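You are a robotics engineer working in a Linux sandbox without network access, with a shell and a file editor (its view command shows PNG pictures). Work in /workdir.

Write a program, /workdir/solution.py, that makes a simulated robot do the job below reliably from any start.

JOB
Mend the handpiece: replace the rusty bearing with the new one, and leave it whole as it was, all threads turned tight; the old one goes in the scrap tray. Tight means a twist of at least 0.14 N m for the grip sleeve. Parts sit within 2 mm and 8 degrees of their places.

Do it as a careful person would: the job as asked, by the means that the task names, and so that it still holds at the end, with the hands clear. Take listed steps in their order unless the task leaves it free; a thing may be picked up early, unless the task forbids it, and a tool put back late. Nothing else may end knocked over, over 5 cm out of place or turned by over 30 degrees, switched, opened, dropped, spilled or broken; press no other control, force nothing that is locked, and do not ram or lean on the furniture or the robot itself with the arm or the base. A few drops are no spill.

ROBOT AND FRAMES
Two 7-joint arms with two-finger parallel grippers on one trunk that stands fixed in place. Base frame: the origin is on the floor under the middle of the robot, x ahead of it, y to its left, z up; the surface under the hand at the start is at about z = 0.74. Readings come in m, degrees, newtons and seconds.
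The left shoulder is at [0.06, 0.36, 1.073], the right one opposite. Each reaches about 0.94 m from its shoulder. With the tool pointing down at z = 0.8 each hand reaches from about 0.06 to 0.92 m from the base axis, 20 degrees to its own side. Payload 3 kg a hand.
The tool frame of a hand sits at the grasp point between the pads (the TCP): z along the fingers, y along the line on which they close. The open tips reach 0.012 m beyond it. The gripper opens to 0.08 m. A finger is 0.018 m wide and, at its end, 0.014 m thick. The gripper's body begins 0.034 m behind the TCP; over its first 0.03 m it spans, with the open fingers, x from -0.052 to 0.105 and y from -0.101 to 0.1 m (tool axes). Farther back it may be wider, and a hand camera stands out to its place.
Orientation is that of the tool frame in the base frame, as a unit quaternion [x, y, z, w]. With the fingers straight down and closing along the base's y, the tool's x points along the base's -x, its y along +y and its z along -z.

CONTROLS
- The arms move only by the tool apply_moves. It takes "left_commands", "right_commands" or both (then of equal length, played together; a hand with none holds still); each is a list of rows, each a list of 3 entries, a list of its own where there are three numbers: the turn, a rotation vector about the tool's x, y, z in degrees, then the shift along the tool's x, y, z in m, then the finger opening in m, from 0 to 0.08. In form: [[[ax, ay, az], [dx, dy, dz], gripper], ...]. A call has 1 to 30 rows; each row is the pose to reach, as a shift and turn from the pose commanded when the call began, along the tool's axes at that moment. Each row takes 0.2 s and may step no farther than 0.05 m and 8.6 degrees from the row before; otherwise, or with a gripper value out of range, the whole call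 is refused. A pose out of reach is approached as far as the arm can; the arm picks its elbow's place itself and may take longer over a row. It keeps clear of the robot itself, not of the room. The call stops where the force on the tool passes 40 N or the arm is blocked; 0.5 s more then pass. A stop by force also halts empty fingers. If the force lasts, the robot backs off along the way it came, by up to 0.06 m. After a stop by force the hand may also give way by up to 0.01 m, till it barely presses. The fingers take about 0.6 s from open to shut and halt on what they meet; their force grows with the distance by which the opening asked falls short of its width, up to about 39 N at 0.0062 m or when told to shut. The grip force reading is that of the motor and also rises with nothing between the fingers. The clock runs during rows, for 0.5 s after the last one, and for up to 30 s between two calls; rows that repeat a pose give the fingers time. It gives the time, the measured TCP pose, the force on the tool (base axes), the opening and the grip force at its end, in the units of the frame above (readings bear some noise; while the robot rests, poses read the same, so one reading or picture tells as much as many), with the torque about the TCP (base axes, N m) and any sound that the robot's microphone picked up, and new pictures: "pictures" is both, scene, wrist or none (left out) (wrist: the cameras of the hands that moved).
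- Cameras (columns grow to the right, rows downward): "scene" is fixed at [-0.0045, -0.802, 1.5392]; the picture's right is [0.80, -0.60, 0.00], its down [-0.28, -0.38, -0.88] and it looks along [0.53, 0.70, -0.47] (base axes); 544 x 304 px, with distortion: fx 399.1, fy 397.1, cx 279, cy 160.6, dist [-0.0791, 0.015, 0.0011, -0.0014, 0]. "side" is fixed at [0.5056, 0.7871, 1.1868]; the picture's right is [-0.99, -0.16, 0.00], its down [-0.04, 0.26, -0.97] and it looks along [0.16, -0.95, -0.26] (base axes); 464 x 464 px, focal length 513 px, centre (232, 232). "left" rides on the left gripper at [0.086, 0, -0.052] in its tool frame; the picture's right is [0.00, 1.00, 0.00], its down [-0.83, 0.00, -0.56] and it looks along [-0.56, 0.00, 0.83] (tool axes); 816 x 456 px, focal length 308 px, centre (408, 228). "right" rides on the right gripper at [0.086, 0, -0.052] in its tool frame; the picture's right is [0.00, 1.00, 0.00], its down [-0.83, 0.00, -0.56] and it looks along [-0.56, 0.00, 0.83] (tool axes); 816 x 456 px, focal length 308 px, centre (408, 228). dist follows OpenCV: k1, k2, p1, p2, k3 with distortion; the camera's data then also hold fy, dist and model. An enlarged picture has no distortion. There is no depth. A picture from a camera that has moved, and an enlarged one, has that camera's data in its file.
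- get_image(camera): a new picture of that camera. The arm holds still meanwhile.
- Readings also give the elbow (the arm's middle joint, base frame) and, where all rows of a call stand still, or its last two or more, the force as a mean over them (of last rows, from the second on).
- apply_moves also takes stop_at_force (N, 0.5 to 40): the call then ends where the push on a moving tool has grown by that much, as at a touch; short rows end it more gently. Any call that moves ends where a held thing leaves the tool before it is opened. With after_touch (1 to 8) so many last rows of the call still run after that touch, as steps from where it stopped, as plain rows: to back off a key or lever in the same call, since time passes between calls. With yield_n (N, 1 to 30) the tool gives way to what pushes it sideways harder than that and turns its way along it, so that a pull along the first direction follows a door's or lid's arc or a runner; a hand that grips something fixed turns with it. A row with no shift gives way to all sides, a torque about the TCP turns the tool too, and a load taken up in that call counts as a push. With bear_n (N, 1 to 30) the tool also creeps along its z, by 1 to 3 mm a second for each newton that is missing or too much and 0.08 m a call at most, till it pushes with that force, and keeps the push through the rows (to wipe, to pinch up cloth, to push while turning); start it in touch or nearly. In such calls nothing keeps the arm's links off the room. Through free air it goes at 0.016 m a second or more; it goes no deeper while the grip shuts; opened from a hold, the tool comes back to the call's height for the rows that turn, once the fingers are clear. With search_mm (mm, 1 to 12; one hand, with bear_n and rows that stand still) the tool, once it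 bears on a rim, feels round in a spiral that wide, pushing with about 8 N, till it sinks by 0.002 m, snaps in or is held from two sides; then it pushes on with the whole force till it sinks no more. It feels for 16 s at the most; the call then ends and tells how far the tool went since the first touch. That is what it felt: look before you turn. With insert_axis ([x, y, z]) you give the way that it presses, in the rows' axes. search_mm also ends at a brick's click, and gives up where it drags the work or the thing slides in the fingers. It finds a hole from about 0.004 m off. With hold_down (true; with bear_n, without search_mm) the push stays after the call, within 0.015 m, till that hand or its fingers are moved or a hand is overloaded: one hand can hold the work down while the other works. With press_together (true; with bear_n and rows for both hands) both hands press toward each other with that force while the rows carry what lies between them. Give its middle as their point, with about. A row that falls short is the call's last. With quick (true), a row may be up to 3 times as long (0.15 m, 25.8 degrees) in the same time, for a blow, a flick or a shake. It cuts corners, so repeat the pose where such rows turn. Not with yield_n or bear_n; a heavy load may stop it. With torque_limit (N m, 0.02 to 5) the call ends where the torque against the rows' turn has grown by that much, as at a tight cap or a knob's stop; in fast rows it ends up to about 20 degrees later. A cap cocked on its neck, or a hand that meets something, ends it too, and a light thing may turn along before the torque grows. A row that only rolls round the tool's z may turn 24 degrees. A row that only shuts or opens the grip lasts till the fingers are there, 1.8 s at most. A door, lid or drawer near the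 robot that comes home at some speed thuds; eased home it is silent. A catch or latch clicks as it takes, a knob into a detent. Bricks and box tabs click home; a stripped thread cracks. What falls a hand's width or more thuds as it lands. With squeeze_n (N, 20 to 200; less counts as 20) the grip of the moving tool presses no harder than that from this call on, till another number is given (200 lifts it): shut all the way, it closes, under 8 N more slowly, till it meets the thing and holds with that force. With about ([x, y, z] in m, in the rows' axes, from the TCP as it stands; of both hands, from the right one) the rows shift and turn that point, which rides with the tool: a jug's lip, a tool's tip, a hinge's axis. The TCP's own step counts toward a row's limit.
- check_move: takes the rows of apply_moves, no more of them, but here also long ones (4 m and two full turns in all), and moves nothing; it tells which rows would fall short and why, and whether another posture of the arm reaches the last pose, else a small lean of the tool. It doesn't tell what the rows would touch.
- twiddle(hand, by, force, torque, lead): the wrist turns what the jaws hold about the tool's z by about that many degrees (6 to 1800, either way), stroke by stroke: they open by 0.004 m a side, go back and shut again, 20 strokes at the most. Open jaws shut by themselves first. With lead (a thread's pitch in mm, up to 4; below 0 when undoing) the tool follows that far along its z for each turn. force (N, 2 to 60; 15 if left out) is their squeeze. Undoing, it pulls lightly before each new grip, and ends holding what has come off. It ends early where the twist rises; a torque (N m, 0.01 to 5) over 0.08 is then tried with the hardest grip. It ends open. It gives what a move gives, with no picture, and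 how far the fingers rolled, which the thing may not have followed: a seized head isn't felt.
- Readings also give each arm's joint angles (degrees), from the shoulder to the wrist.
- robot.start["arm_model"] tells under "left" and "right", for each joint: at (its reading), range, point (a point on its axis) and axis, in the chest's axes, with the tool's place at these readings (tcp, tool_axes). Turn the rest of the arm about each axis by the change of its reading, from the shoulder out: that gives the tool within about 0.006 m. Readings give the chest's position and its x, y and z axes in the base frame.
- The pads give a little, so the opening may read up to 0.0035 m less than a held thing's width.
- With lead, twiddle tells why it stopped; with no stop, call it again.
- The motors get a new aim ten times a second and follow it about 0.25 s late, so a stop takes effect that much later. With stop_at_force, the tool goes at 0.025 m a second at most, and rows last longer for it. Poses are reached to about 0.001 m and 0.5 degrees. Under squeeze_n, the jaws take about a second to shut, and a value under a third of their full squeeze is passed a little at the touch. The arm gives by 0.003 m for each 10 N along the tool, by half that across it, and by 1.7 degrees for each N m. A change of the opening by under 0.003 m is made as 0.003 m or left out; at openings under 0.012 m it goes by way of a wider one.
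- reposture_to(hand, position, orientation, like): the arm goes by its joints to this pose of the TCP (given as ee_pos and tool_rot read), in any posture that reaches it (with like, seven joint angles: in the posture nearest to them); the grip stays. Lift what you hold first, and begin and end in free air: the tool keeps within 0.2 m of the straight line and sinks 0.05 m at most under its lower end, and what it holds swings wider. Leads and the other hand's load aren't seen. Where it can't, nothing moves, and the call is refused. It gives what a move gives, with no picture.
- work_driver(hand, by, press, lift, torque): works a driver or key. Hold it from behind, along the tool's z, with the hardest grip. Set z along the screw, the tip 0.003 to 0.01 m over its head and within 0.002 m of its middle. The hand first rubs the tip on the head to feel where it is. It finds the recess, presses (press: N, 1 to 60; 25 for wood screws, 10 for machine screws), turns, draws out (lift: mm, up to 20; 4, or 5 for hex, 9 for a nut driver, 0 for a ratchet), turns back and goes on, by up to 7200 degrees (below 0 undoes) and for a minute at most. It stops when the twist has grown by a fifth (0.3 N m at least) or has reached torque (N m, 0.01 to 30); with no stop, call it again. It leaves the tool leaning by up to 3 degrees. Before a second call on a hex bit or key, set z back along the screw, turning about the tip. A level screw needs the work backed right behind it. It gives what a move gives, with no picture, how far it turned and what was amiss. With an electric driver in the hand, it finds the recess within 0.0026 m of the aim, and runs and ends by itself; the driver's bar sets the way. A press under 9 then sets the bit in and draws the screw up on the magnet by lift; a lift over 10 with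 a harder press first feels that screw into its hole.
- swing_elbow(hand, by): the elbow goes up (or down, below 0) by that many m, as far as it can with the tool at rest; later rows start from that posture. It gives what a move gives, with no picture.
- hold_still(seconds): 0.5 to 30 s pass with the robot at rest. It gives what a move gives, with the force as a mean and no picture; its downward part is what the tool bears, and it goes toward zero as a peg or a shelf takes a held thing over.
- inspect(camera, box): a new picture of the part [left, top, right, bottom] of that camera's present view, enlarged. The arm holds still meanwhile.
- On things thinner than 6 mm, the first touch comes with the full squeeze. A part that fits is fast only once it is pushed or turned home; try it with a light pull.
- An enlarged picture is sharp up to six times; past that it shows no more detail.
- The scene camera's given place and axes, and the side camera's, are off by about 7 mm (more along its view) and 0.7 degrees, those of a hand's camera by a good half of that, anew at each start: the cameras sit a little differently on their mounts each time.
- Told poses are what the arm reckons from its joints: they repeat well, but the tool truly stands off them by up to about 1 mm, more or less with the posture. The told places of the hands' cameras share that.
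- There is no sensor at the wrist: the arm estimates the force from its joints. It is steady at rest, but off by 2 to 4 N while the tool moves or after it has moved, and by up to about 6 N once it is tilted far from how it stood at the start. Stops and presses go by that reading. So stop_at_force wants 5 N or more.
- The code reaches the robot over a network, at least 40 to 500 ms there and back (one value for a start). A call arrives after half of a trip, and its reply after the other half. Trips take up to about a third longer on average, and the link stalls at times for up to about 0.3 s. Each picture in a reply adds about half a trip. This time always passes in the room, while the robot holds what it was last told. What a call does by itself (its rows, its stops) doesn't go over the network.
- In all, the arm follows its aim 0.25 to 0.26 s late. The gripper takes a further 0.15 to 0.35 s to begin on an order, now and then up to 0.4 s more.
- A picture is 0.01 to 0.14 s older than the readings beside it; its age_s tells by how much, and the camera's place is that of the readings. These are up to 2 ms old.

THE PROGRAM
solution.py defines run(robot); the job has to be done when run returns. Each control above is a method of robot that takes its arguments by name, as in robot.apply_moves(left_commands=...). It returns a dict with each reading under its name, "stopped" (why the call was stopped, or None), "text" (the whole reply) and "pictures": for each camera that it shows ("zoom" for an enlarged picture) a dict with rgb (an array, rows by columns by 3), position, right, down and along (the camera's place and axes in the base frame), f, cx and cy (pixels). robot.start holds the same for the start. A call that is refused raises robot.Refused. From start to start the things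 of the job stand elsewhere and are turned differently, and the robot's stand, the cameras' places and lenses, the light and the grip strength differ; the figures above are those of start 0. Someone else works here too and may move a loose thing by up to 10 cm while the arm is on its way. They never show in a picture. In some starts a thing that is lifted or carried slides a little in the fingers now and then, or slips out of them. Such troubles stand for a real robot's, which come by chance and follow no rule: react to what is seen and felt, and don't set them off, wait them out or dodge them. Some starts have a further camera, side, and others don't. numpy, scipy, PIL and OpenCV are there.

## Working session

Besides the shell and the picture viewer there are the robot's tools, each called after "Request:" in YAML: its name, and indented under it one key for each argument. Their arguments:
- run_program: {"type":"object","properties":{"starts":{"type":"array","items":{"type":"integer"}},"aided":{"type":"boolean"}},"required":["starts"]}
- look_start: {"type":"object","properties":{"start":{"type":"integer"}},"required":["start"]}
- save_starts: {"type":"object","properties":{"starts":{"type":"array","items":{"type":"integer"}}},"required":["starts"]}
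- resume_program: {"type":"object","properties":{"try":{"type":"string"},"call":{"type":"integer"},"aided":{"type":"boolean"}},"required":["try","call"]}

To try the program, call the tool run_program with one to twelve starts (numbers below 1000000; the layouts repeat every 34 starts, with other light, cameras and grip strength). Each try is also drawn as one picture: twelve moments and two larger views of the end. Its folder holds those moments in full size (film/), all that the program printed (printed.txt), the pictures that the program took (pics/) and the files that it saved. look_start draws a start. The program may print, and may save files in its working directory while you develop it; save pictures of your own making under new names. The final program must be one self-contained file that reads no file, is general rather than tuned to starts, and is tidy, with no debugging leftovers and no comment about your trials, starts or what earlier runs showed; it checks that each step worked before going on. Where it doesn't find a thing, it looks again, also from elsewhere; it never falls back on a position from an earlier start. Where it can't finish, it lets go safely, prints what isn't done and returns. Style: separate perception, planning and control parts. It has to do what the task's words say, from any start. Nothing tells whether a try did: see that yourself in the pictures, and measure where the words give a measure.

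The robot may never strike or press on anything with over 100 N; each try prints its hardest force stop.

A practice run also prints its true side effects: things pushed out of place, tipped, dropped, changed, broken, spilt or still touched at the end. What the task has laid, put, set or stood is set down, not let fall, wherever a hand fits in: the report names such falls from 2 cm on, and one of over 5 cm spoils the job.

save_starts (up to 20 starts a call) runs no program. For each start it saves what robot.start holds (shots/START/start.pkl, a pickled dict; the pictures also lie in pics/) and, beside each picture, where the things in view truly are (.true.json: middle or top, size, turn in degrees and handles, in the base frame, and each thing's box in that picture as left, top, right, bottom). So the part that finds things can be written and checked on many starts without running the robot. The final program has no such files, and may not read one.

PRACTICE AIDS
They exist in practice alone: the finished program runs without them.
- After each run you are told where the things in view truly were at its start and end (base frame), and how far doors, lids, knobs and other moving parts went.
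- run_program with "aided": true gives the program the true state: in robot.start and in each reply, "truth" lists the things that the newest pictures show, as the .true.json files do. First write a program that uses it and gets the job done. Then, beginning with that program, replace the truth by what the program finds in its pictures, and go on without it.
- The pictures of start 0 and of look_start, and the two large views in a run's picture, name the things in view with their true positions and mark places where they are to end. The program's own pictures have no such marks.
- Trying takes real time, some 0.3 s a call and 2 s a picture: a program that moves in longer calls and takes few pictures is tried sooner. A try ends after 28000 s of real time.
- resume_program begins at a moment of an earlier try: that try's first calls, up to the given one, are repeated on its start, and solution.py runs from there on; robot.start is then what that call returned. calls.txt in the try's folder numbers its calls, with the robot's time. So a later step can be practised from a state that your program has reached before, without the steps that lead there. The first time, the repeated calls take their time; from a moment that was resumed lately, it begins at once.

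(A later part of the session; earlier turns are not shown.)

```bash
cd /workdir && cat dev/src/40_plan.py
```

```text
# ======================================================================================
# Planning
# ======================================================================================

LOOKING_Z = 0.965
AMPLE_CLEARANCE = 0.015
LEAST_CLEARANCE = 0.002
TILTS = (0, 8, -8, 15, -15, 22, -22, 28, 34, -26, 41, 45, 48)
TILT_RANGE = (-28, 47)      # beyond this the camera or the back of the hand meets the table
DICE = np.random.default_rng(0)


@dataclass(frozen=True)
class Stance:
    """A pose of the tool: the heading of its camera side, and the tilt of the fingers toward that side."""
    p: np.ndarray
    azimuth: float
    tilt: float = 0.0

    @cached_property
    def pose(self):
        return Pose(self.p, turned(UP * self.azimuth) @ np.diag([1.0, -1, -1]) @ turned([0, self.tilt, 0]))

    def at_height(self, z):
        return replace(self, p=at_height(self.p, z))

    def raised(self, height):
        return self.at_height(self.p[2] + height)

    def bringing(self, tool_point, place):
        """The same orientation, with a point that rides on the tool brought to a place."""
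        return replace(self, p=place - self.pose.R @ tool_point)

    def swung(self, angle, axis):
        return Stance(axis + turned(UP * angle) @ (self.p - axis), self.azimuth + angle, self.tilt)

    def toward(self, other, share):
        return Stance(self.p + share * (other.p - self.p), self.azimuth + share * (other.azimuth - self.azimuth),
                      self.tilt + share * (other.tilt - self.tilt))

    def turn_to(self, other):
        return float(np.hypot(other.azimuth - self.azimuth, other.tilt - self.tilt))


def steps_through(stances, shift, turn=7.5):
    """Evenly paced stances that lead from the first one through the others, no step longer than a shift or a turn."""
    steps = []
    for start, end in zip(stances, stances[1:]):
        count = int(np.ceil(max(norm(end.p - start.p) / shift, start.turn_to(end) / turn, 1)))
        steps += [start.toward(end, step / count) for step in range(1, count + 1)]
    return steps


def hand_boxes(opening):
    """Lower and upper corners, in the tool frame, of the fingertips, fingers, palm, its back, and the camera."""
    tips, fingers = opening / 2 + 0.0145, opening / 2 + 0.028
    return np.array([[(-0.009, -tips, -0.006), (0.009, tips, 0.012)],
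                     [(-0.010, -fingers, -0.034), (0.010, fingers, -0.006)],
                     [(-0.022, -0.104, -0.125), (0.033, 0.104, -0.034)],
                     [(-0.054, -0.025, -0.085), (-0.022, 0.025, -0.044)],
                     [(0.033, -0.028, -0.105), (0.114, 0.028, -0.048)]])


def body_bottom(stance):
    """The height of the lowest point of the hand, leaving out the fingers."""
    return min(stance.pose.place(lattice(*box.T))[:, 2].min() for box in hand_boxes(0)[2:])


def tip_edge(tilt):
    """The lowest edge of the fingertips, in the tool frame."""
    return np.array([-0.009 * np.clip(tilt / 5, -1, 1), 0, 0.012])


def above_surface(stance, z):
    """The stance, raised as far as its fingertips need to stay over a height."""
    return stance.raised(max(0.0, z - stance.pose.place(tip_edge(stance.tilt))[2]))


def overlooking(stance, z):
    """The stance, raised till its camera has a clear view of something whose top is at a height."""
    stance = above_surface(stance, z + 0.018)
    return stance.raised(max(0.0, z + 0.07 - (stance.pose @ CAMERA_MOUNT).p[2]))


def is_hidden(target, stance, obstacles):
    """Whether some of a cloud of points stand between the hand's camera and a target."""
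    ray = (stance.pose @ CAMERA_MOUNT).p - target
    along = (obstacles - target) @ unit(ray)
    aside = np.linalg.norm(np.cross(obstacles - target, unit(ray)), axis=1)
    return bool(((along < norm(ray)) & (aside < np.minimum(0.6 * along, 0.009))).any())


def underside(stance, hold):
    """The height of the lowest point of the hand, or of a part that has slid in it as far as it can."""
    return min(body_bottom(stance), stance.p[2] - 0.015 - (hold.part.shape.length if hold else 0))


def passing(stance, hold):
    """The stance, raised till the hand and what it holds can pass over the handpiece."""
    return stance.raised(max(0.0, HANDPIECE_TOP + 0.015 - underside(stance, None), CONE_TOP + 0.006 - underside(stance, hold)))


def hovering(stance, hold):
    """The stance, raised till the hand and what it holds are over any part that stands on the table."""
    return stance.raised(max(0.0, TABLE_Z + SLEEVE.shape.length + 0.005 - underside(stance, hold)))


def is_close(start, goal):
    return norm((goal.p - start.p)[:2]) < 0.008 and start.turn_to(goal) < 8


def route(start, goal, hold):
    """Waypoints up from one stance and across to above another.  Long turns are made with the hand upright."""
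    if is_close(start, goal):
        return [stance.at_height(max(start.p[2], goal.p[2])) for stance in (start, goal)]
    lowest = max(passing(stance.at_height(TABLE_Z), hold).p[2] for stance in (start, goal))
    first, last = start.at_height(max(lowest, start.p[2])), goal.at_height(max(lowest, goal.p[2]))
    if abs(last.azimuth - first.azimuth) < 30 or max(abs(first.tilt), abs(last.tilt)) < 20:
        return [first, last]
    return [first, Stance(first.toward(last, abs(first.tilt) / 150).p, first.azimuth),
            Stance(last.toward(first, abs(last.tilt) / 150).p, last.azimuth), last]


class Limb:
    """What an arm can reach, and where its links then are."""
    UPPER_ARM, FOREARM, STRETCH, GIRTH = 0.327, 0.393, 0.708, 0.06

    def __init__(self, side, start):
        model = start['arm_model'][side]
        self.shoulder = np.array(start['chest position']) + np.array(model['point'][1]) @ np.array(start['chest axes'])
        self.sign = 1 if side == 'left' else -1
        self.roll_range = model['range'][6]
        self.missed = []        # stances that the arm has failed to get to

    def azimuth_at(self, point, roll):
        """The hand's azimuth over a point, for an angle of the arm's last joint."""
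        return heading(point - self.shoulder) + 180 + self.sign * roll

    def roll_for(self, point, azimuth):
        middle = np.mean(self.roll_range)
        return middle + self.sign * wrapped(azimuth - self.azimuth_at(point, middle))

    def azimuth_range(self, point, spare=0.0):
        low, high = self.roll_range
        return sorted(self.azimuth_at(point, roll) for roll in (low + 14 + spare, high - 14 - spare))

    def azimuths(self, point, liked, spare=0.0):
        """Azimuths that the hand can take over a point, the nearest to a liked one first."""
        low, high = self.azimuth_range(point, spare)
        return sorted(np.arange(low, high + 1, 10), key=lambda azimuth: abs(azimuth - liked))

    def nearest_over(self, place, farthest, z):
        outward = at_height(place - self.shoulder, 0)
        return at_height(self.shoulder + unit(outward) * np.clip(norm(outward), 0.35, farthest), z)

    def wrist(self, pose):
        flange = pose.p - 0.207 * pose.axis
        outward = flange - self.shoulder
        return flange - 0.088 * unit(outward - pose.axis * (outward @ pose.axis))

    def reaches(self, stance):
        if any(norm((stance.p - other.p)[:2]) < 0.015 and stance.turn_to(other) < 15 for other in self.missed):
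            return False
        return norm(self.wrist(stance.pose) - self.shoulder) < self.STRETCH

    def drawn_in(self, stance):
        """The stance, drawn toward the shoulder as far as it takes to bring it within reach."""
        wrist = self.wrist(stance.pose) - self.shoulder
        excess = norm(wrist[:2]) - np.sqrt(self.STRETCH ** 2 - wrist[2] ** 2)
        return replace(stance, p=stance.p - max(excess, 0.0) * unit(at_height(wrist, 0)))

    def path(self, stances):
        """Steps for free travel from the first stance through the others, all of them within reach."""
        return steps_through([stances[0], *map(self.drawn_in, steps_through(stances, 0.03))], 0.04, 8.0)

    def links(self, pose):
        """Middles of spheres that cover the wrist and the forearm, with the elbow up."""
        wrist = self.wrist(pose)
        inward, distance = unit(self.shoulder - wrist), norm(self.shoulder - wrist)
        along = (self.FOREARM ** 2 - self.UPPER_ARM ** 2 + distance ** 2) / (2 * distance)
        rise = np.sqrt(max(self.FOREARM ** 2 - along ** 2, 0))
        forearm = along * inward + rise * unit(UP - inward * inward[2])
        spine, aside = wrist + np.outer(np.linspace(0, 1, 9), forearm), 0.06 * unit(np.cross(forearm, pose.axis))
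        return np.vstack([pose.p - np.outer([0.15, 0.19, 0.23], pose.axis), spine - aside, spine, spine + aside])

    def clearance(self, stance, opening, obstacles):
        """The least distance from the hand and forearm to a cloud of points; below zero if the stance is not to be had."""
        if not self.reaches(stance) or body_bottom(stance) < TABLE_Z + 0.004:
            return -1.0
        boxes = hand_boxes(opening)
        beyond = abs(stance.pose.local(obstacles)[:, None] - boxes.mean(1)) - (boxes[:, 1] - boxes[:, 0]) / 2
        to_hand = (np.linalg.norm(np.maximum(beyond, 0), axis=2) + np.minimum(beyond.max(2), 0)).min()
        return min(to_hand, cdist(obstacles, self.links(stance.pose)).min() - self.GIRTH)


def box_points(pose, size, hollow=False):
    length, width, height = size
    points = lattice(np.linspace(-length / 2, length / 2, 13), np.linspace(-width / 2, width / 2, 11),
                     np.linspace(height, 0, int(height / 0.02) + 2))
    on_rim = (abs(points[:, :2]) > np.array([length, width]) / 2 - MM).any(1)
    return pose.place(points[on_rim] if hollow else points)


def column_points(pose, radius, length):
    ring = np.array([radius * towards(angle) for angle in range(0, 360, 45)])
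    return pose.place((ring[:, None] + np.outer(np.linspace(0, length, int(length / 0.012) + 2), UP)).reshape(-1, 3))


def part_points(part, pose):
    return column_points(pose, part.shape.radius, part.shape.length)


def stray_points(patch):
    return box_points(patch.pose, (patch.length, patch.width, np.clip(patch.length, 0.02, 0.055)), hollow=True)


@dataclass
class Bench:
    """What is known of the things on the table."""
    plate: Pose
    card: Pose
    tray: Pose
    block: Pose
    floor_plan: TopView
    mounted: dict                                   # the height of each part that is on the handpiece
    loose: dict = field(default_factory=dict)       # the pose of each part that rests off the handpiece

    def bodies(self, without=None, handpiece=True):
        """A cloud of points for each known thing."""
        clouds = [box_points(self.plate, PLATE_SIZE), box_points(self.plate, CLAMP_SIZE, hollow=True),
                  self.plate.place(CLAMP_SCREW), box_points(self.tray, TRAY_SIZE, hollow=True),
                  box_points(self.block, BLOCK_SIZE)]
        if handpiece:
            clouds += [column_points(self.plate, radius, top - TABLE_Z) for radius, top in BARE_HANDPIECE]
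            clouds += [part_points(part, Pose(at_height(self.plate.p, z))) for part, z in self.mounted.items()]
        if self.card is not None:
            across = span(CARD_SIZE[0] / 2 + 0.006, 0.018)
            sheet = lattice([0], across, np.linspace(0, CARD_SIZE[2], 20))
            sheet += np.outer(sheet[:, 2], [np.tan(np.radians(CARD_LEAN)), 0, 0])
            clouds.append(self.card.place(np.vstack([sheet, lattice([CARD_SIZE[1]], across, [0])])))
        return clouds + [part_points(part, pose) for part, pose in self.loose.items() if part is not without]

    def obstacles(self, without=None, handpiece=True, strays=(), floor=TABLE_Z):
        """All points that stand higher than the surface on which the hand is to work."""
        points = np.vstack(self.bodies(without, handpiece) + [stray_points(patch) for patch in strays])
        return points[points[:, 2] > floor + 0.0015]

    def around(self, part, strays=()):
        """The obstacles to taking a loose part."""
        return self.obstacles(part, strays=strays, floor=floor_under(part, self.loose[part]))

    def surfaces(self):
        """Pose, size and height of what a part may come to rest on, besides the table."""
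        return [(self.plate, CLAMP_SIZE, TABLE_Z + CLAMP_SIZE[2]), (self.plate, PLATE_SIZE, TABLE_Z + PLATE_SIZE[2]),
                (self.tray, TRAY_SIZE, TRAY_FLOOR), (self.block, BLOCK_SIZE, TABLE_Z + BLOCK_SIZE[2])]

    def level_under(self, place):
        """The height of the surface under a point, leaving out what stands well above it."""
        for pose, size, z in self.surfaces():
            if z < place[2] + 0.008 and (abs(pose.local(place))[:2] < np.array(size[:2]) / 2).all():
                return z
        return TABLE_Z

    def settled(self, part, pose):
        """The pose in which a part rests that is seen about as in a given one.  A long one may lie across a step."""
        shape, middle = part.shape, pose.place(part.shape.middle)
        if part is BUR and pose.is_upright:
            return pose
        if pose.is_upright or part not in (BUR, SLEEVE):
            return shape.resting(pose, self.level_under(at_height(middle, shape.lowest(pose))))
        spine = np.outer(np.linspace(0, shape.length, 40), UP)
        radii = np.interp(spine[:, 2], *shape.outside.T[::-1])
        least = radii + [self.level_under(point) for point in pose.place(spine) - np.outer(radii, UP)]
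        poses = [shape.lying(middle, heading(pose.axis), slope) for slope in span(20, 1)]
        balance = BUR_BAND if part is BUR else shape.middle
        return min((pose.raised((least - pose.place(spine)[:, 2]).max()) for pose in poses),
                   key=lambda pose: pose.place(balance)[2])

    def bur_in_block(self):
        return Pose(self.block.place(HOLE_PLACES[1]) - HOLE_DEPTH * UP)

    def in_tray(self, part):
        return part in self.loose and self.level_under(self.loose[part].place(part.shape.middle)) == TRAY_FLOOR

    def nooks(self, near):
        """Places on the fixture, in the tray and on the block, the nearest first."""
        places = [at_height(place, z) for pose, (length, width, _), z in self.surfaces()
                  for place in pose.place(lattice(np.linspace(-0.4, 0.4, 1 + round(length / 0.033)) * length,
                                                  np.linspace(-0.4, 0.4, 1 + round(width / 0.033)) * width, [0]))]
        return sorted((place for place in places if norm((place - self.plate.p)[:2]) > 0.02),
                      key=lambda place: norm(place - near))

    def free_spots(self, limb, strays):
        """Bare places on the table, first those near the fixture that have room all round and are in easy reach."""
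        plan = self.floor_plan
        spots = plan.points[::5, ::5].reshape(-1, 3)
        bare = plan.cell * cv2.distanceTransform(plan.table.astype(np.uint8), cv2.DIST_L2, 3)[::5, ::5].ravel()
        room = np.minimum(bare, cdist(spots[:, :2], self.obstacles(strays=strays)[:, :2]).min(1))
        stretch = np.linalg.norm((spots - limb.shoulder)[:, :2], axis=1)
        cost = (np.linalg.norm(spots - self.plate.p, axis=1) + 4 * np.maximum(0.085 - room, 0)
                + 3 * np.maximum(abs(stretch - 0.52) - 0.1, 0))
        return [spots[index] for index in cost.argsort() if room[index] > 0.035]


def rank_stances(limb, candidates, opening, obstacles, least=LEAST_CLEARANCE, sweep=lambda stance: [stance]):
    """The candidates with ample room in their order, then the tighter ones by their room.

    `sweep` gives the stances that the hand will pass through when it works from a candidate.
    """
    tight = []
    for stance in candidates:
        room = min(limb.clearance(passed, opening, obstacles) for passed in sweep(stance))
        if room >= AMPLE_CLEARANCE:
            yield stance
        elif room >= least:
            tight.append((round(-room / (2 * MM)), len(tight), stance))
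    yield from (stance for *_, stance in sorted(tight))


def stances_over(limb, place, tilts, liked_roll=0.0, spare_roll=0.0):
    """Stances with the TCP at a place: by the order of the tilts, then by nearness to a roll of the wrist."""
    azimuths = limb.azimuths(place, limb.azimuth_at(place, liked_roll), spare_roll)
    return [Stance(place, azimuth, tilt) for tilt in tilts for azimuth in azimuths]


def lookouts(limb, part, pose, stance, turn, obstacles):
    """Stances just over a resting part from which the camera sees it, first those about a turn off a given one."""
    middle, top = pose.place(part.shape.middle), part_points(part, pose)[:, 2].max()
    stances = [stance] * (turn == 0) + [Stance(middle, azimuth) for azimuth in limb.azimuths(middle, stance.azimuth + turn)]
    candidates = (overlooking(other, top).raised(rise) for rise in (0, 0.04, 0.08) for other in stances)
    return (lookout for lookout in candidates if not is_hidden(middle, lookout, obstacles)
            and limb.clearance(lookout, part.opening, obstacles) > LEAST_CLEARANCE)


def is_deep(part, height):
    """Whether the end of the spindle keeps upright fingers from getting down to a bearing at a height."""
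    return part in BEARINGS and height + part.grip < LOWEST_TCP_OVER_SPINDLE - 0.0015


def lean_left(hold):
    """How far a held part still leans when the hand, down at the table, has stood it up as far as it can."""
    return np.inf if hold.askew else abs(hold.tilt - np.clip(hold.tilt, *TILT_RANGE))


def anchor(part, pose):
    """The point of a resting part at which the fingers take it."""
    return pose.place((part.grip if pose.is_upright else part.waist) * UP)


def floor_under(part, pose):
    """The height of the surface on which a part rests, where the fingers take it."""
    return part.shape.lowest(pose) if pose.is_upright else anchor(part, pose)[2] - part.shape.radius


def pad_point(tilt, height):
    """The middle of the pads' level chord at a height over their lowest edge, in the tool frame."""
    cos, sin, _ = towards(abs(tilt))
    inset = min(0.009, height / max(2 * sin, 1e-6))
    return np.array([np.sign(tilt) * (inset - 0.009), 0, 0.012 - (height - inset * sin) / cos])


@dataclass(frozen=True)
class Grasp:
    """A way of taking a resting part.  `shift` and `offset` move the hand off it, along and across the pads."""
    part: Part
    pose: Pose
    azimuth: float
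    tilt: float
    shift: float = 0.0
    offset: float = 0.0
    spare: float = SPARE_OPENING

    @cached_property
    def stance(self):
        place = anchor(self.part, self.pose) + turned(self.azimuth * UP) @ (self.shift, self.offset, 0)
        stance = Stance(place, self.azimuth, self.tilt)
        if self.pose.is_upright:
            return above_surface(stance, floor_under(self.part, self.pose) + 0.001)
        return stance.bringing(pad_point(self.tilt, min(self.part.shape.radius, 0.01)), place)

    @property
    def skew(self):
        """How far the fingers are turned off the axis of a lying part."""
        return 0.0 if self.pose.is_upright else wrapped(2 * (self.azimuth - heading(self.pose.axis))) / 2

    @property
    def opening(self):
        part, (cos, sin, _) = self.part, towards(abs(self.skew))
        by_sides = (part.width + 0.03 * sin) / max(cos, 1e-6)
        by_ends = part.width * cos + 2 * max(part.waist, part.shape.length - part.waist) * sin
        return min(by_sides, by_ends) + 2 * abs(self.offset) + self.spare

    @property
    def hold(self):
        squared = self.pose.swung(turned(self.skew * UP), anchor(self.part, self.pose))
        hold = Hold.of(self.part, self.stance.pose, squared)
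        return replace(hold, foot=hold.foot * (1, 0, 1), askew=abs(self.skew) > 1)

    def room(self, limb, obstacles):
        return limb.clearance(self.stance, self.opening, obstacles) if self.opening <= 0.08 else -1.0

    def following(self, pose):
        """The same grasp for the part in a slightly different pose; None if the pose is quite another."""
        if angle_between(pose.axis, self.pose.axis) > 20:
            return None
        turn = 0 if pose.is_upright else wrapped(heading(pose.axis) - heading(self.pose.axis))
        return replace(self, pose=pose, azimuth=self.azimuth + turn)


def square_grasps(limb, part, pose, tilts, liked_roll=0.0):
    """Grasps that take a resting part by its middle and square to its axis."""
    if pose.is_upright:
        azimuths = limb.azimuths(pose.p, limb.azimuth_at(pose.p, liked_roll))
    else:
        low, high = limb.azimuth_range(pose.p)
        azimuths = [azimuth for azimuth in heading(pose.axis) + span(720, 180) if low < azimuth < high]
    return [Grasp(part, pose, azimuth, tilt) for tilt in tilts for azimuth in azimuths]


def good_grasps(limb, part, pose, liked_roll=0.0):
    """Grasps from which a resting part can be fitted or stood up at once, the best first."""
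    if pose.is_upright:
        return square_grasps(limb, part, pose, [0], liked_roll)
    return sorted((grasp for grasp in square_grasps(limb, part, pose, TILTS)
                   if grasp.hold.is_sound or lean_left(grasp.hold) <= part.righting),
                  key=lambda grasp: lean_left(grasp.hold))


def best_dials(merit, spreads):
    """Good settings for some dials that run from -1 to 1, the best first.  The best of random ones are improved."""
    found = []
    for draws in DICE.uniform(-1, 1, (10, 120, len(spreads))):
        best = max(draws, key=merit)
        for _ in range(5):
            best = max([best, *np.clip(DICE.normal(best, spreads, (12, len(spreads))), -1, 1)], key=merit)
        found.append(best)
    return sorted(found, key=merit, reverse=True)


def dialled_angles(limb, place, dials):
    """The azimuth and the tilt of the hand that the first two dials stand for."""
    return [np.interp(dial, (-1, 1), limits) for dial, limits in zip(dials, (limb.azimuth_range(place), TILT_RANGE))]


def odd_grasps(limb, part, pose, obstacles):
    """Grasps of any kind for a part in a tight place, the best first."""
    def grasp_at(dials):
        return Grasp(part, pose, *dialled_angles(limb, pose.p, dials), 0.006 * dials[2], 0.025 * dials[3] ** 3, 0.007)

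    def merit(dials):
        grasp = grasp_at(dials)
        oddness = 0.1 * abs(grasp.offset) + 0.15 * abs(grasp.shift) + 0.00002 * (abs(grasp.skew) + abs(grasp.tilt))
        return min(grasp.room(limb, obstacles), 0.008) - oddness

    return [grasp for grasp in map(grasp_at, best_dials(merit, (0.04, 0.15, 0.3, 0.2)))
            if grasp.room(limb, obstacles) > LEAST_CLEARANCE / 2]


def nudges(limb, part, pose, obstacles):
    """Level strokes of the shut fingertips that push a resting part out into the open, the best first."""
    place, body = at_height(anchor(part, pose), floor_under(part, pose) + MM), part_points(part, pose)

    def stroke_at(dials):
        azimuth, tilt = dialled_angles(limb, place, dials)
        way, aside = towards(200 * dials[2]), 0.008 * dials[3] * towards(200 * dials[2] + 90)
        ends = ((body - place) @ way).min() - 0.02, 0.03 + 0.03 * dials[4]
        return [Stance(place, azimuth, tilt).bringing(tip_edge(tilt), place + aside + end * way) for end in ends]

    def merit(dials):
        start, end = stroke_at(dials)
        room = min(limb.clearance(start.toward(end, share), 0, obstacles) for share in np.linspace(0, 1, 5))
        track = place + np.outer(np.linspace(0, 0.045 + 0.03 * dials[4], 12), towards(200 * dials[2]))
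        gaps = cdist(track[:, :2], obstacles[:, :2]).min(1)
        blocked = max(0.0, min(gaps[0], part.shape.radius + 0.002) - gaps.min())
        return min(room, 0.004) - blocked - 0.1 * max(0.04 - gaps[-1], 0) - 0.0002 * dials[4]

    return [stroke_at(dials) for dials in best_dials(merit, (0.04, 0.15, 0.05, 0.3, 0.3)) if merit(dials) > 0]


def ways_to_take(limb, part, pose, obstacles, liked_roll):
    """All grasps for a resting part that have room, the best first."""
    for grasps in (good_grasps(limb, part, pose, liked_roll), square_grasps(limb, part, pose, TILTS, liked_roll)):
        yield from islice(rank_stances(limb, grasps, part.opening, obstacles, 0.004, lambda way: [way.stance]), 25)
    yield from odd_grasps(limb, part, pose, obstacles)


def placing(hold, spot, azimuth, tilt):
    """The stance in which the held part touches a surface at a spot, and the pose in which it will rest there."""
    shape, stance = hold.part.shape, Stance(spot, azimuth, tilt)
    stands = abs(tilt - hold.tilt) < hold.part.righting + 8
    stance = stance.bringing(hold.foot if stands else hold.pose.place(shape.middle), spot)
    held = stance.pose @ hold.pose
    stance = above_surface(stance.raised(spot[2] - shape.lowest(held)), spot[2])
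    return stance, Pose(spot) if stands else shape.lying(spot, heading(held.axis), shape.slopes[-1])


def placing_tilt(hold):
    """The hand's tilt for setting a part down: upright if it will come to stand, else as flat as can be."""
    wanted = hold.tilt
    if lean_left(hold) > hold.part.righting + 2:
        wanted += (90 + hold.part.shape.slopes[-1]) * (1 if hold.tilt < 10 else -1)
    spot = at_height(UP, TABLE_Z)
    return next(tilt for tilt in np.linspace(np.clip(wanted, -35, 50), 0, 51)
                if body_bottom(placing(hold, spot, 0, tilt)[0]) > TABLE_Z + 0.006)


def table_landings(bench, limb, taker, hold, liked_roll, strays):
    """Ways of setting a held part down with ample room: the stance, the spot, and good stances for a taker there."""
    part, tilt, obstacles = hold.part, placing_tilt(hold), bench.obstacles(strays=strays)
    for spot in bench.free_spots(taker, strays):
        for azimuth in limb.azimuths(spot, limb.azimuth_at(spot, liked_roll)):
            stance, resting = placing(hold, spot, azimuth, tilt)
            if limb.clearance(stance, part.opening, obstacles) >= AMPLE_CLEARANCE:
                takes = list(islice((grasp.stance for grasp in good_grasps(taker, part, resting)
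                                     if grasp.room(taker, obstacles) >= AMPLE_CLEARANCE), 3))
                if takes:
                    yield stance, spot, takes
                if resting.is_upright:
                    break


def tray_landings(bench, limb, hold, liked_roll):
    """Stances for laying a held part in the tray, the best first."""
    spots = [at_height(spot, TRAY_FLOOR)
             for spot in bench.tray.place(sorted(lattice(span(0.02, 0.01), span(0.01, 0.01), [0]), key=norm))]
    candidates = (placing(hold, spot, stance.azimuth, tilt)[0]
                  for tilt in TILTS for spot in spots for stance in stances_over(limb, spot, [tilt], liked_roll))
    return rank_stances(limb, candidates, hold.part.opening, bench.obstacles(floor=TRAY_FLOOR))
```

```bash
cd /workdir && cat dev/src/15_parts.py dev/src/28_locate.py
```

```text
def bearing_shape(radius, height, seal_outer, seal_inner):
    edge = radius - 0.27
    return TurnedShape([(edge, 0), (radius, 0.27), (radius, height - 0.27), (edge, height)],
                       [(3.2, height), (3.2, 0)], [(ring, height) for ring in (edge, seal_outer, seal_inner, 3.2)])


def bur_shape(shank_from):
    """The bur, leaving out the end of the shank that is sunk in something."""
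    head = [(2.1, 33.9), (3, 35.3), (3, 43.3), (2.48, 45.5), (1.64, 47.5), (0.86, 48.8)]
    return TurnedShape([(1.17, shank_from), (1.17, 33.8)] + head, [(0, 48.8), (0, shank_from)], [(1.17, 30.4)], [-3])


SPARE_OPENING = 0.011


@dataclass(frozen=True, eq=False)
class Part:
    name: str
    shape: TurnedShape
    seat: float                 # height of its foot in the whole handpiece
    mouth: float                # height of its foot when it first meets the handpiece on the way on
    grip: float                 # height of the TCP over its foot when it is taken standing
    waist: float                # distance from its foot to where it is taken lying
    righting: float             # the most that it may lean when let go, and still come to stand
    reversible: bool = False    # both of its ends are alike
    sure: float = 0.42          # the support from which a fit of its shape is believed

    @property
    def width(self):
        return 2 * self.shape.radius

    @property
    def opening(self):
        return self.width + SPARE_OPENING

    def field(self, reach):
        """The size of a picture that shows the part in any pose, within some reach of its middle."""
        return self.width + self.shape.length + 2 * reach


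SPINDLE_TOP = 0.882
BARE_HANDPIECE = ((0.0135, 0.826), (0.003, SPINDLE_TOP))      # radius and top of its body and of its spindle
CONE_TOP = 0.890
HANDPIECE_TOP = 0.917
LOWEST_TCP_OVER_SPINDLE = 0.8485
HOLE_DEPTH = 0.015
TRAY_FLOOR = 0.744
CARD_LEAN = 30.0

BUR = Part('bur', bur_shape(0), seat=0.868, mouth=CONE_TOP, grip=0.0425, waist=0.0393, righting=-np.inf)
CONE = Part('nose cone',
            TurnedShape([(11.5, 0), (11.5, 10.9), (4.6, 26.4), (3.8, 27)], [(1.9, 27), (1.9, 22), (4, 20), (9, 6), (9, 0)],
                        [(1.9, 27), (9, 0), (11.5, 0)], slopes=(0, 22)),
            seat=0.863, mouth=0.869, grip=0.014, waist=0.0065, righting=42, sure=0.6)
SLEEVE = Part('grip sleeve',
              TurnedShape([(13.5, 0), (13.5, 23.2), (11.46, 48), (8.96, 48), (8.96, 54)],
                          [(7.85, 54), (7.85, 40), (11, 10), (11, 0)],
                          [(11.46, 48), (8.96, 48), (8.96, 54), (7.85, 54), (11, 0), (13.5, 0)], slopes=[4]),
              seat=0.815, mouth=0.833, grip=0.0355, waist=0.018, righting=25, sure=0.55)
FRONT_BEARING = Part('front bearing', bearing_shape(7.5, 6.05, 6.13, 4.77),
                     seat=0.855, mouth=SPINDLE_TOP, grip=0.013, waist=0.003, righting=55, reversible=True)
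SPRING = Part('spring',
              TurnedShape([(5.2, 0.2), (5.75, 0.45), (5.95, 1), (5.95, 9), (5.75, 9.55), (5.2, 9.8)],
                          [(0, 9.8), (0, 0.2)], [], black=True),
              seat=0.845, mouth=SPINDLE_TOP, grip=0.0135, waist=0.005, righting=38, reversible=True)
SPACER = Part('spacer',
              TurnedShape([(5.7, 0), (6, 0.3), (6, 11.7), (5.7, 12)], [(3.27, 12), (3.27, 0)],
                          [(3.27, 12), (5.7, 12), (6, 11.7)]),
              seat=0.833, mouth=SPINDLE_TOP, grip=0.0165, waist=0.006, righting=36, reversible=True)
RUSTY_BEARING = Part('rusty bearing', bearing_shape(8.5, 7, 7.1, 4.72),
                     seat=0.826, mouth=SPINDLE_TOP, grip=0.0135, waist=0.0035, righting=55, reversible=True)
NEW_BEARING = replace(RUSTY_BEARING, name='new bearing')
BEARINGS = (FRONT_BEARING, RUSTY_BEARING, NEW_BEARING)
STACK = (RUSTY_BEARING, SPACER, SPRING, FRONT_BEARING, SLEEVE, CONE, BUR)       # in the order in which they go on

HELD_SPRING = CoilShape(5.95, 10, 1.47, 4, 0.6)      # light only shows between its coils when it is held up
SUNK_BUR = bur_shape(23)
BUR_BAND = 0.0307 * UP                              # the green mark on the bur's shank
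SEAL_POINTS = np.array([0.0059 * towards(angle) for angle in range(0, 360, 20)])
HOLE_PLACES = lattice([-0.018, 0, 0.018], [0], [BLOCK_SIZE[2]])
HOLES = WireShape([(place + points, tangents) for place in HOLE_PLACES
                   for points, tangents in [SUNK_BUR.arc(1.75 * MM, 0, 0, 2 * np.pi)]])


# ======================================================================================
# Perception: finding the parts
# ======================================================================================

def measure_mount(picture, opening):
    """How a hand's camera sits off its told place, judged by the fingers, and how well they were seen."""
    view = View(picture)
    offsets = lattice(span(0.008, 0.0007), span(0.008, 0.0007), span(0.012, 0.001)) @ view.told.R.T
    fit = locate_shape(finger_shape(opening), view, [view.tool], offsets, 0.0007, [0.003] * 3, [0.2] * 3)
    return CAMERA_MOUNT.inverse() @ fit.pose.inverse() @ view.told, fit.support


def locate_resting(part, view, guess, reach):
    """A part that rests as a guessed pose has it, within some reach of that place."""
    shape, guesses, turn_sd = part.shape, [guess], [0, 0, 0]
    if not guess.is_upright:
        turn_sd = [3, 3, 5]
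    elif part is BUR:
        shape, turn_sd = SUNK_BUR, [3, 3, 0]
        guesses = [Pose(guess.p, turned(lean)) for lean in lattice(span(3, 3), span(3, 3), [0])]
    step = max(0.4 * MM, reach / 30)
    offsets = lattice(span(reach, step), span(reach, step), [0])
    return locate_shape(shape, view, guesses, offsets, step, [0.003, 0.003, 0.0002], turn_sd)


def sight_plane(pose, tool):
    """Normal of the plane through a hand's camera and a part's axis.  One picture tells no more of the part's lean."""
    return unit(np.cross(pose.axis, pose.p - (tool @ CAMERA_MOUNT).p))


def set_in_planes(pose, pivot, normals):
    """A pose, swung about a point on its axis till the axis lies in two planes."""
    axis = np.cross(*normals)
    return pose.swung(aligning(pose.axis, axis * np.sign(axis @ pose.axis)), pose.place(pivot * UP))


def locate_lying_bur(view, place, reach):
    """The bur is too thin to be searched for by its edges alone, so its green band is found first."""
    top = TopView([view], place, reach + 0.012, 0.4 * MM, place[2] + BUR.shape.radius)
    green = top.points[top.anywhere(is_green)]
    if len(green) < 8:
        return Fit(Pose(place), 0.0, 0.0)
    poses = [BUR.shape.lying(place, angle, *BUR.shape.slopes) for angle in range(0, 360, 3)]
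    guesses = [pose.shifted(np.median(green, 0) - pose.place(BUR_BAND)) for pose in poses]
    offsets = lattice(span(0.001, 0.0005), span(0.001, 0.0005), [0])
    return locate_shape(BUR.shape, view, guesses, offsets, 0.0005, [0.001, 0.001, 0.0003], [3, 3, 3], keep=8)


def locate_in_any_pose(part, view, place, reach):
    """A part that lies or stands near a point of a surface."""
    if part is BUR:
        return locate_lying_bur(view, place, reach)
    shape, step = part.shape, reach / 20
    angles = np.linspace(0, 360, max(18, int(shape.length / 0.0008)), endpoint=False)
    guesses = [shape.lying(place, angle, slope) for angle in angles for slope in shape.slopes]
    offsets = lattice(span(reach, step), span(reach, step), [0])

    def lying_in(picture):
        return locate_shape(shape, picture, guesses, offsets, step, [0.003, 0.003, 0.0003], [3, 3, 6], keep=10)

    fits = [lying_in(view), locate_resting(part, view, Pose(place), reach)]
    if part is SLEEVE:      # its flanks are fainter than the gleams and grooves that run along them
        fits.append(locate_resting(part, view, lying_in(view.hues(place)).pose, 0.002))
    return max(fits, key=lambda fit: fit.support)


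def stands_out(shape, view, pose):
    """The share of a shape's area whose colour is not found round it."""
    body = np.zeros_like(view.blind)
    circles = [view.project(pose.place([radius * towards(angle) + height * UP for angle in range(0, 360, 20)]))
               for radius, height in shape.outside]
    for pair in zip(circles, circles[1:]):
        cv2.fillConvexPoly(body, cv2.convexHull(np.vstack(pair).astype(np.int32)), 1)
    gap = cv2.distanceTransform(1 - body, cv2.DIST_L2, 3) / view.pixels_per_metre(pose.p)
    own, around = (view.smooth[area & (view.blind == 0)] for area in (body > 0, (gap > 0.0015) & (gap < 0.005)))
    if min(len(own), len(around)) < 20:
        return 0.0
    own, around = (tint_of(colours[::1 + len(colours) // 500]) / (0.06, 0.06, 0.2) for colours in (own, around))
    return float(np.mean((cdist(own, around, 'chebyshev') < 1).mean(1) < 0.04))


def resembles(part, view, pose):
    """Whether the colours at a pose suit a part.  The new bearing differs from the rusty one in its blue seal."""
    if stands_out(part.shape, view, pose) < 0.4:
        return False
    if part.shape is not NEW_BEARING.shape:
        return True
    face = part.shape.length * UP * (pose.local(view.camera.p)[2] > 0)
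    tints = tint_of(view.colours(pose.place(SEAL_POINTS + face))) - view.table_tint
    return (is_blue(*tints.T).sum() > len(tints) / 3) == (part is NEW_BEARING)


def locate_on_axis(part, view, axis, lowest, highest):
    """A part that sits on the spindle with its foot between two heights."""
    offsets = lattice(span(0.0004, 0.0004), span(0.0004, 0.0004), np.arange(0, highest - lowest, 0.0004))
    return locate_shape(SUNK_BUR if part is BUR else part.shape, view, [Pose(at_height(axis, lowest))], offsets, 0.0004,
                        [0.0001, 0.0001, 0.003], [2, 2, 0])


@dataclass(frozen=True)
class Hold:
    """How a part sits in the fingers: its foot in the tool frame, and the hand's tilt that sets it upright."""
    part: Part
    foot: np.ndarray
    tilt: float
    askew: bool = False     # it is not held square, so it is only good for laying down again

    @staticmethod
    def of(part, tool, pose):
        held = tool.inverse() @ pose
        tilt = float(np.degrees(np.arctan2(held.axis[0], -held.axis[2])))
        if part.reversible and abs(tilt) > 90:
            return Hold(part, held.place(part.shape.length * UP), wrapped(tilt + 180))
        return Hold(part, held.p, tilt)

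    @property
    def pose(self):
        return Pose(self.foot, turned([0, -self.tilt, 0]) @ np.diag([1.0, -1, -1]))

    @property
    def is_sound(self):
        """Whether the part can be fitted to the handpiece with this hold."""
        if self.askew:
            return False
        if self.part is BUR:
            return -65 < self.tilt < 50
        return abs(self.tilt) < 17 and -self.foot @ self.pose.axis < self.part.grip + 0.003


def locate_in_fingers(view, expected, slid=False, turn=0):
    """Fit a held part that may have slid far and turned by up to an angle.  Returns the hold and its support."""
    part, tool = expected.part, view.tool
    shape, pose = HELD_SPRING if part is SPRING else part.shape, tool @ expected.pose
    frame = np.column_stack([np.cross(tool.R[:, 1], pose.axis), tool.R[:, 1], pose.axis])
    if slid:
        pad = tool.place([0, 0, 0.006])
        guesses = [pose.swung(turned(tool.R[:, 1] * angle), pad) for angle in span(turn, 4 if part is SLEEVE else 8)]
        across = 0.0 if part is BUR else 0.004      # the bur is too thin for its distance to be told
        offsets = lattice(span(across, 0.0005), [0], np.arange(-0.012, 0.005, 0.0005)) @ frame.T
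        fit = locate_shape(shape, view, guesses, offsets, 0.0005, [0.0002 + across / 5, 0.0003, 0.001],
                           [0.5, 0.7 + turn / 20, 0], frame, 12)
    else:
        offsets = lattice([0], span(0.0004, 0.0004), span(0.0016, 0.0004)) @ frame.T
        fit = locate_shape(shape, view, [pose], offsets, 0.0004, [0.0002, 0.0003, 0.001], [0.5, 0.7, 0], frame)
    return Hold.of(part, tool, fit.pose), fit.support


def locate_holes(view, block):
    """Pose of the block, made exact by the rims of its holes."""
    guesses = [block.swung(turned(UP * turn), block.p) for turn in (-6, -3, 0, 3, 6)]
    offsets = lattice(span(0.007, 0.0005), span(0.007, 0.0005), [0])
    return locate_shape(HOLES, view, guesses, offsets, 0.0005, [0.002, 0.002, 0], [0, 0, 3])
```

```bash
cd /workdir && cat dev/src/50_control.py; cat dev/snap.py; cat dev/res.sh; cat dev/lg.sh
```

```text
# ======================================================================================
# Control
# ======================================================================================

class Trouble(Exception):
    """A step did not work."""


class DeadEnd(Trouble):
    """A step did not work, and trying it again will not help."""


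class Arm:
    """One arm with its gripper and camera."""
    GIVE = 0.00055      # how far the hand yields upright for each newton

    def __init__(self, robot, side):
        self.robot, self.side = robot, side
        self.limb = Limb(side, robot.start)
        self.first_picture = robot.start['pictures'][side]
        self.read(robot.start)
        self.trust_reading()
        self.opening = min(self.width, 0.08)
        self.hold = None
        self.mount_error, self.mount_support = measure_mount(self.first_picture, self.width)
        self.table_tint = table_tint(View(self.first_picture, self.mount_error))

    def call(self, control, **arguments):
        try:
            return getattr(self.robot, control)(**arguments)
        except self.robot.Refused as refusal:
            raise Trouble(f'a call for the {self.side} arm was refused: {refusal}') from refusal

    # Readings

    def read(self, reply):
        self.pose = Pose(np.array(reply[f'{self.side}_ee_pos']),
                         Rotation.from_quat(reply[f'{self.side}_tool_rot']).as_matrix())
        self.width = reply[f'{self.side}_width']
        self.roll = reply[f'{self.side}_joint angles'][6]
        self.stopped = reply['stopped']
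        self.clicked = any(line.startswith('heard') and 'snap' in line for line in reply['text'].splitlines())
        self.fell_short = 'out of reach' in reply['text']

    def trust_reading(self):
        """Rows count from the pose last commanded, which is not told; take the measured pose for it."""
        self.aim, self.aim_doubt, self.turn_doubt = self.pose, 1.0, 1.0

    @property
    def stance(self):
        by_joint = self.limb.azimuth_at(self.aim.p, self.roll)
        azimuth = by_joint + wrapped(heading(self.aim.R[:, 1]) + 90 - by_joint)
        tilt = np.degrees(np.arctan2(self.aim.R[2, 0], -self.aim.R[2, 2]))
        return Stance(self.aim.p, azimuth, float(tilt))

    @property
    def lag(self):
        """How far the hand stands above its aim."""
        return self.pose.p[2] - self.aim.p[2]

    @property
    def is_loaded(self):
        return self.hold is not None and self.opening == 0 and self.width > 0.0012

    def is_at(self, stance):
        return norm(self.pose.p - stance.p) < 0.005 and norm(turn_of(self.pose.R.T @ stance.pose.R)) < 3

    # Pictures

    def view_of(self, picture):
        view = View(picture, self.mount_error)
        view.table_tint = self.table_tint
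        for block in FINGER_BLOCKS:
            for corners in on_both_fingers(block, self.width):
                view.cover(view.tool.place(corners))
        return view

    def picture(self):
        return self.call('get_image', camera=self.side)['pictures'][self.side]

    def look(self):
        return self.view_of(self.picture())

    def zoom(self, point, size):
        """An enlarged picture that shows a field of the given size round a point."""
        whole = self.first_picture
        frame = np.array(np.shape(whole['rgb'])[1::-1], float)
        local = (self.pose @ CAMERA_MOUNT).local(point)
        scale = whole['f'] / max(local[2], 0.02)
        half = frame / 2 * np.clip(scale * size / frame[1], 1 / 6, 0.95)
        middle = np.clip(scale * local[:2] + (whole['cx'], whole['cy']), half, frame - half)
        box = [int(round(edge)) for edge in (*(middle - half), *(middle + half))]
        return self.view_of(self.call('inspect', camera=self.side, box=box)['pictures']['zoom'])

    def check_mount(self):
        """Measure the camera's place again, against the present background, unless it is sure already."""
        if self.mount_support < 0.8 and self.opening > 0:
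            error, support = measure_mount(self.picture(), self.width)
            if support > self.mount_support:
                self.mount_error, self.mount_support = error, support

    # Motion

    def commands(self, poses):
        rows, turn = [], np.zeros(3)
        for step in (self.aim.inverse() @ pose for pose in poses):
            short = turn_of(step.R)
            turn = short if norm(short - turn) < 180 else short - 360 * unit(short)
            rows.append([turn.tolist(), step.p.tolist(), self.opening])
        return {f'{self.side}_commands': rows}

    def can_reach(self, *stances):
        """Ask the robot whether the hand can travel to the first of the stances and go on through the others."""
        steps = self.limb.path([self.stance, *route(self.stance, stances[0], self.hold)])
        rows = steps[::-(1 + len(steps) // 16)][::-1] + list(stances)
        return 'fall short' not in self.call('check_move', **self.commands([stance.pose for stance in rows]))['text']

    def play(self, stances, free=True):
        """Send stances as rows.  After a move through free air the reading mends the reckoned aim."""
        gap = turn_of(self.aim.R.T @ stances[0].pose.R)
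        shares = np.linspace(0, 1, int(np.ceil(norm(gap) / 8.3)) + 1)[1:-1]
        poses = [Pose(self.aim.p, self.aim.R @ turned(gap * share)) for share in shares]
        poses += [stance.pose for stance in stances]
        for first in range(0, len(poses), 30):
            start, rows = self.aim, poses[first:first + 30]
            self.read(self.call('apply_moves', **self.commands(rows)))
            if self.stopped or self.fell_short:
                self.trust_reading()
                if self.stopped:
                    raise Trouble(f'the {self.side} hand was stopped: {self.stopped}')
                return
            self.aim = rows[-1]
            self.aim_doubt += (norm(self.aim.p - start.p) / 0.1) ** 2 * (self.turn_doubt + 0.05) + 0.02
            self.turn_doubt += 0.02
            if free:
                self.aim_doubt /= self.aim_doubt + 1
                self.turn_doubt /= self.turn_doubt + 1
                self.aim = Pose(self.aim.p + self.aim_doubt * (self.pose.p - self.aim.p),
                                self.aim.R @ turned(self.turn_doubt * turn_of(self.aim.R.T @ self.pose.R)))

    def move(self, *stances, speed=0.03, free=True):
        self.play(steps_through([self.stance, *stances], speed), free)

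    def rise(self):
        self.move(passing(self.stance, self.hold), speed=0.015)

    def cross_to(self, goal):
        """Go up and across to above a stance."""
        for _ in range(2):
            steps = self.limb.path([self.stance, *route(self.stance, goal, self.hold)])
            self.play(steps)
            if self.is_at(steps[-1]):
                return
        self.limb.missed.append(goal)
        raise Trouble(f'the {self.side} hand cannot get over {goal.p.round(3)}')

    def travel(self, goal):
        """Go up, across and down to a stance, slowly at the end.  A stance that it fails to get to is noted."""
        if not is_close(self.stance, goal):
            self.cross_to(goal)
        if self.aim.p[2] > goal.p[2] + 0.012:
            way = [self.stance, goal.at_height(self.aim.p[2]), goal.raised(0.01)]
            steps = self.limb.path(way) + steps_through([way[-1], goal], 0.004)
        else:
            steps = steps_through([self.stance, *route(self.stance, goal, self.hold), goal], 0.015)
        try:
            self.play(steps)
            if not self.is_at(goal):
                self.move(goal, speed=0.004)
            if not self.is_at(goal):
                raise Trouble(f'the {self.side} hand cannot get to {goal.p.round(3)}')
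        except Trouble:
            if self.hold is None:
                self.limb.missed.append(goal)
            raise

    def settle(self, goal, tolerance=0.0003):
        """Come to a stance exactly; small wiggles get the joints over their friction."""
        self.travel(goal)
        for wiggle in range(6):
            error = goal.p - self.pose.p
            if norm(error[:2]) < tolerance and abs(error[2]) < 0.0006:
                return
            self.play([replace(goal, p=goal.p + MM * (towards(137 * wiggle) + 2 * UP)), goal, goal])

    def set_jaws(self, opening):
        """Open to a width, or shut with the whole force if it is 0."""
        if opening != self.opening:
            self.opening = opening
            self.play([self.stance] * 4, free=False)

    def feel_down(self, stance, force, step=0.0015):
        """Go down in short steps till the hand is at a stance or a catch snaps (True), or it bears with a force."""
        for _ in range(int((self.aim.p[2] - stance.p[2] + force * self.GIVE) / step) + 4):
            if self.pose.p[2] < stance.p[2] + 0.0005:
                return True
            if self.lag > force * self.GIVE:
                break
            self.play([stance.at_height(self.aim.p[2] - step)] * 2, free=False)
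            if self.clicked:
                return True
        return False

    def relax(self):
        """Stop pushing or pulling."""
        self.move(self.stance.at_height(self.pose.p[2]), speed=0.004, free=False)

    def wring(self, stance, axis, swing, end_z, pitch):
        """Turn to and fro about the spindle while the aim moves to a height, by `pitch` for each degree turned.

        The turning uses up most of the friction of a tight fit, so the part does not slide in the fingers.
        """
        quarter = np.linspace(0, swing, int(np.ceil(swing / 8)) + 1)
        angles = np.concatenate([quarter[1:], quarter[-2::-1], -quarter[1:], -quarter[-2::-1]])
        start_z = self.aim.p[2]
        angles = np.tile(angles, 1 + int(abs(end_z - start_z) / (4 * swing * pitch)))
        heights = np.linspace(start_z, end_z, len(angles) + 1)[1:]
        self.play([stance.swung(angle, axis).at_height(z) for angle, z in zip(angles, heights)], free=False)

    def twiddle_until(self, news, **options):
        """Turn the held part on its thread, stroke by stroke.  Returns whether it ended with the awaited news."""
        for _ in range(4):
            self.read(self.call('twiddle', hand=self.side, force=30, **options))
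            self.trust_reading()
            self.opening = 0.0 if self.width < self.hold.part.width + 0.001 else min(self.width, 0.08)
            if news in (self.stopped or ''):
                return True
        return False
import os; os.makedirs('/tmp/w', exist_ok=True); os.chdir('/tmp/w')
__file__ = '/workdir/dev/lib.py'
exec(open('/workdir/dev/lib.py').read())
_keep = locate_shape, stands_out, find_strays
exec(open('/workdir/dev/debug.py').read())
locate_shape, stands_out, find_strays = _keep
_D.spy = None
def snap(run, n): return _Up(open('/workdir/runs/%s/s%04d.pkl' % (run, n), 'rb')).load()[0]
#!/bin/bash
# usage: res.sh run call recovering(0/1) [only] : build a solution that resumes from a snapshot
printf "_D.resume='/workdir/runs/$1/s%04d.pkl'; _D.recovering=bool($3); _D.only=${4:-99}; _D.say=8\n" $2 > /workdir/dev/xr.py
/workdir/dev/build.sh xr.py
#!/bin/bash
# usage: lg.sh run from to [width]
awk -v a=$2 -v b=$3 '{split($2,x,"c"); if (x[2]>=a && x[2]<=b) print}' /workdir/runs/$1/log.txt | cut -c8-${4:-170}
```

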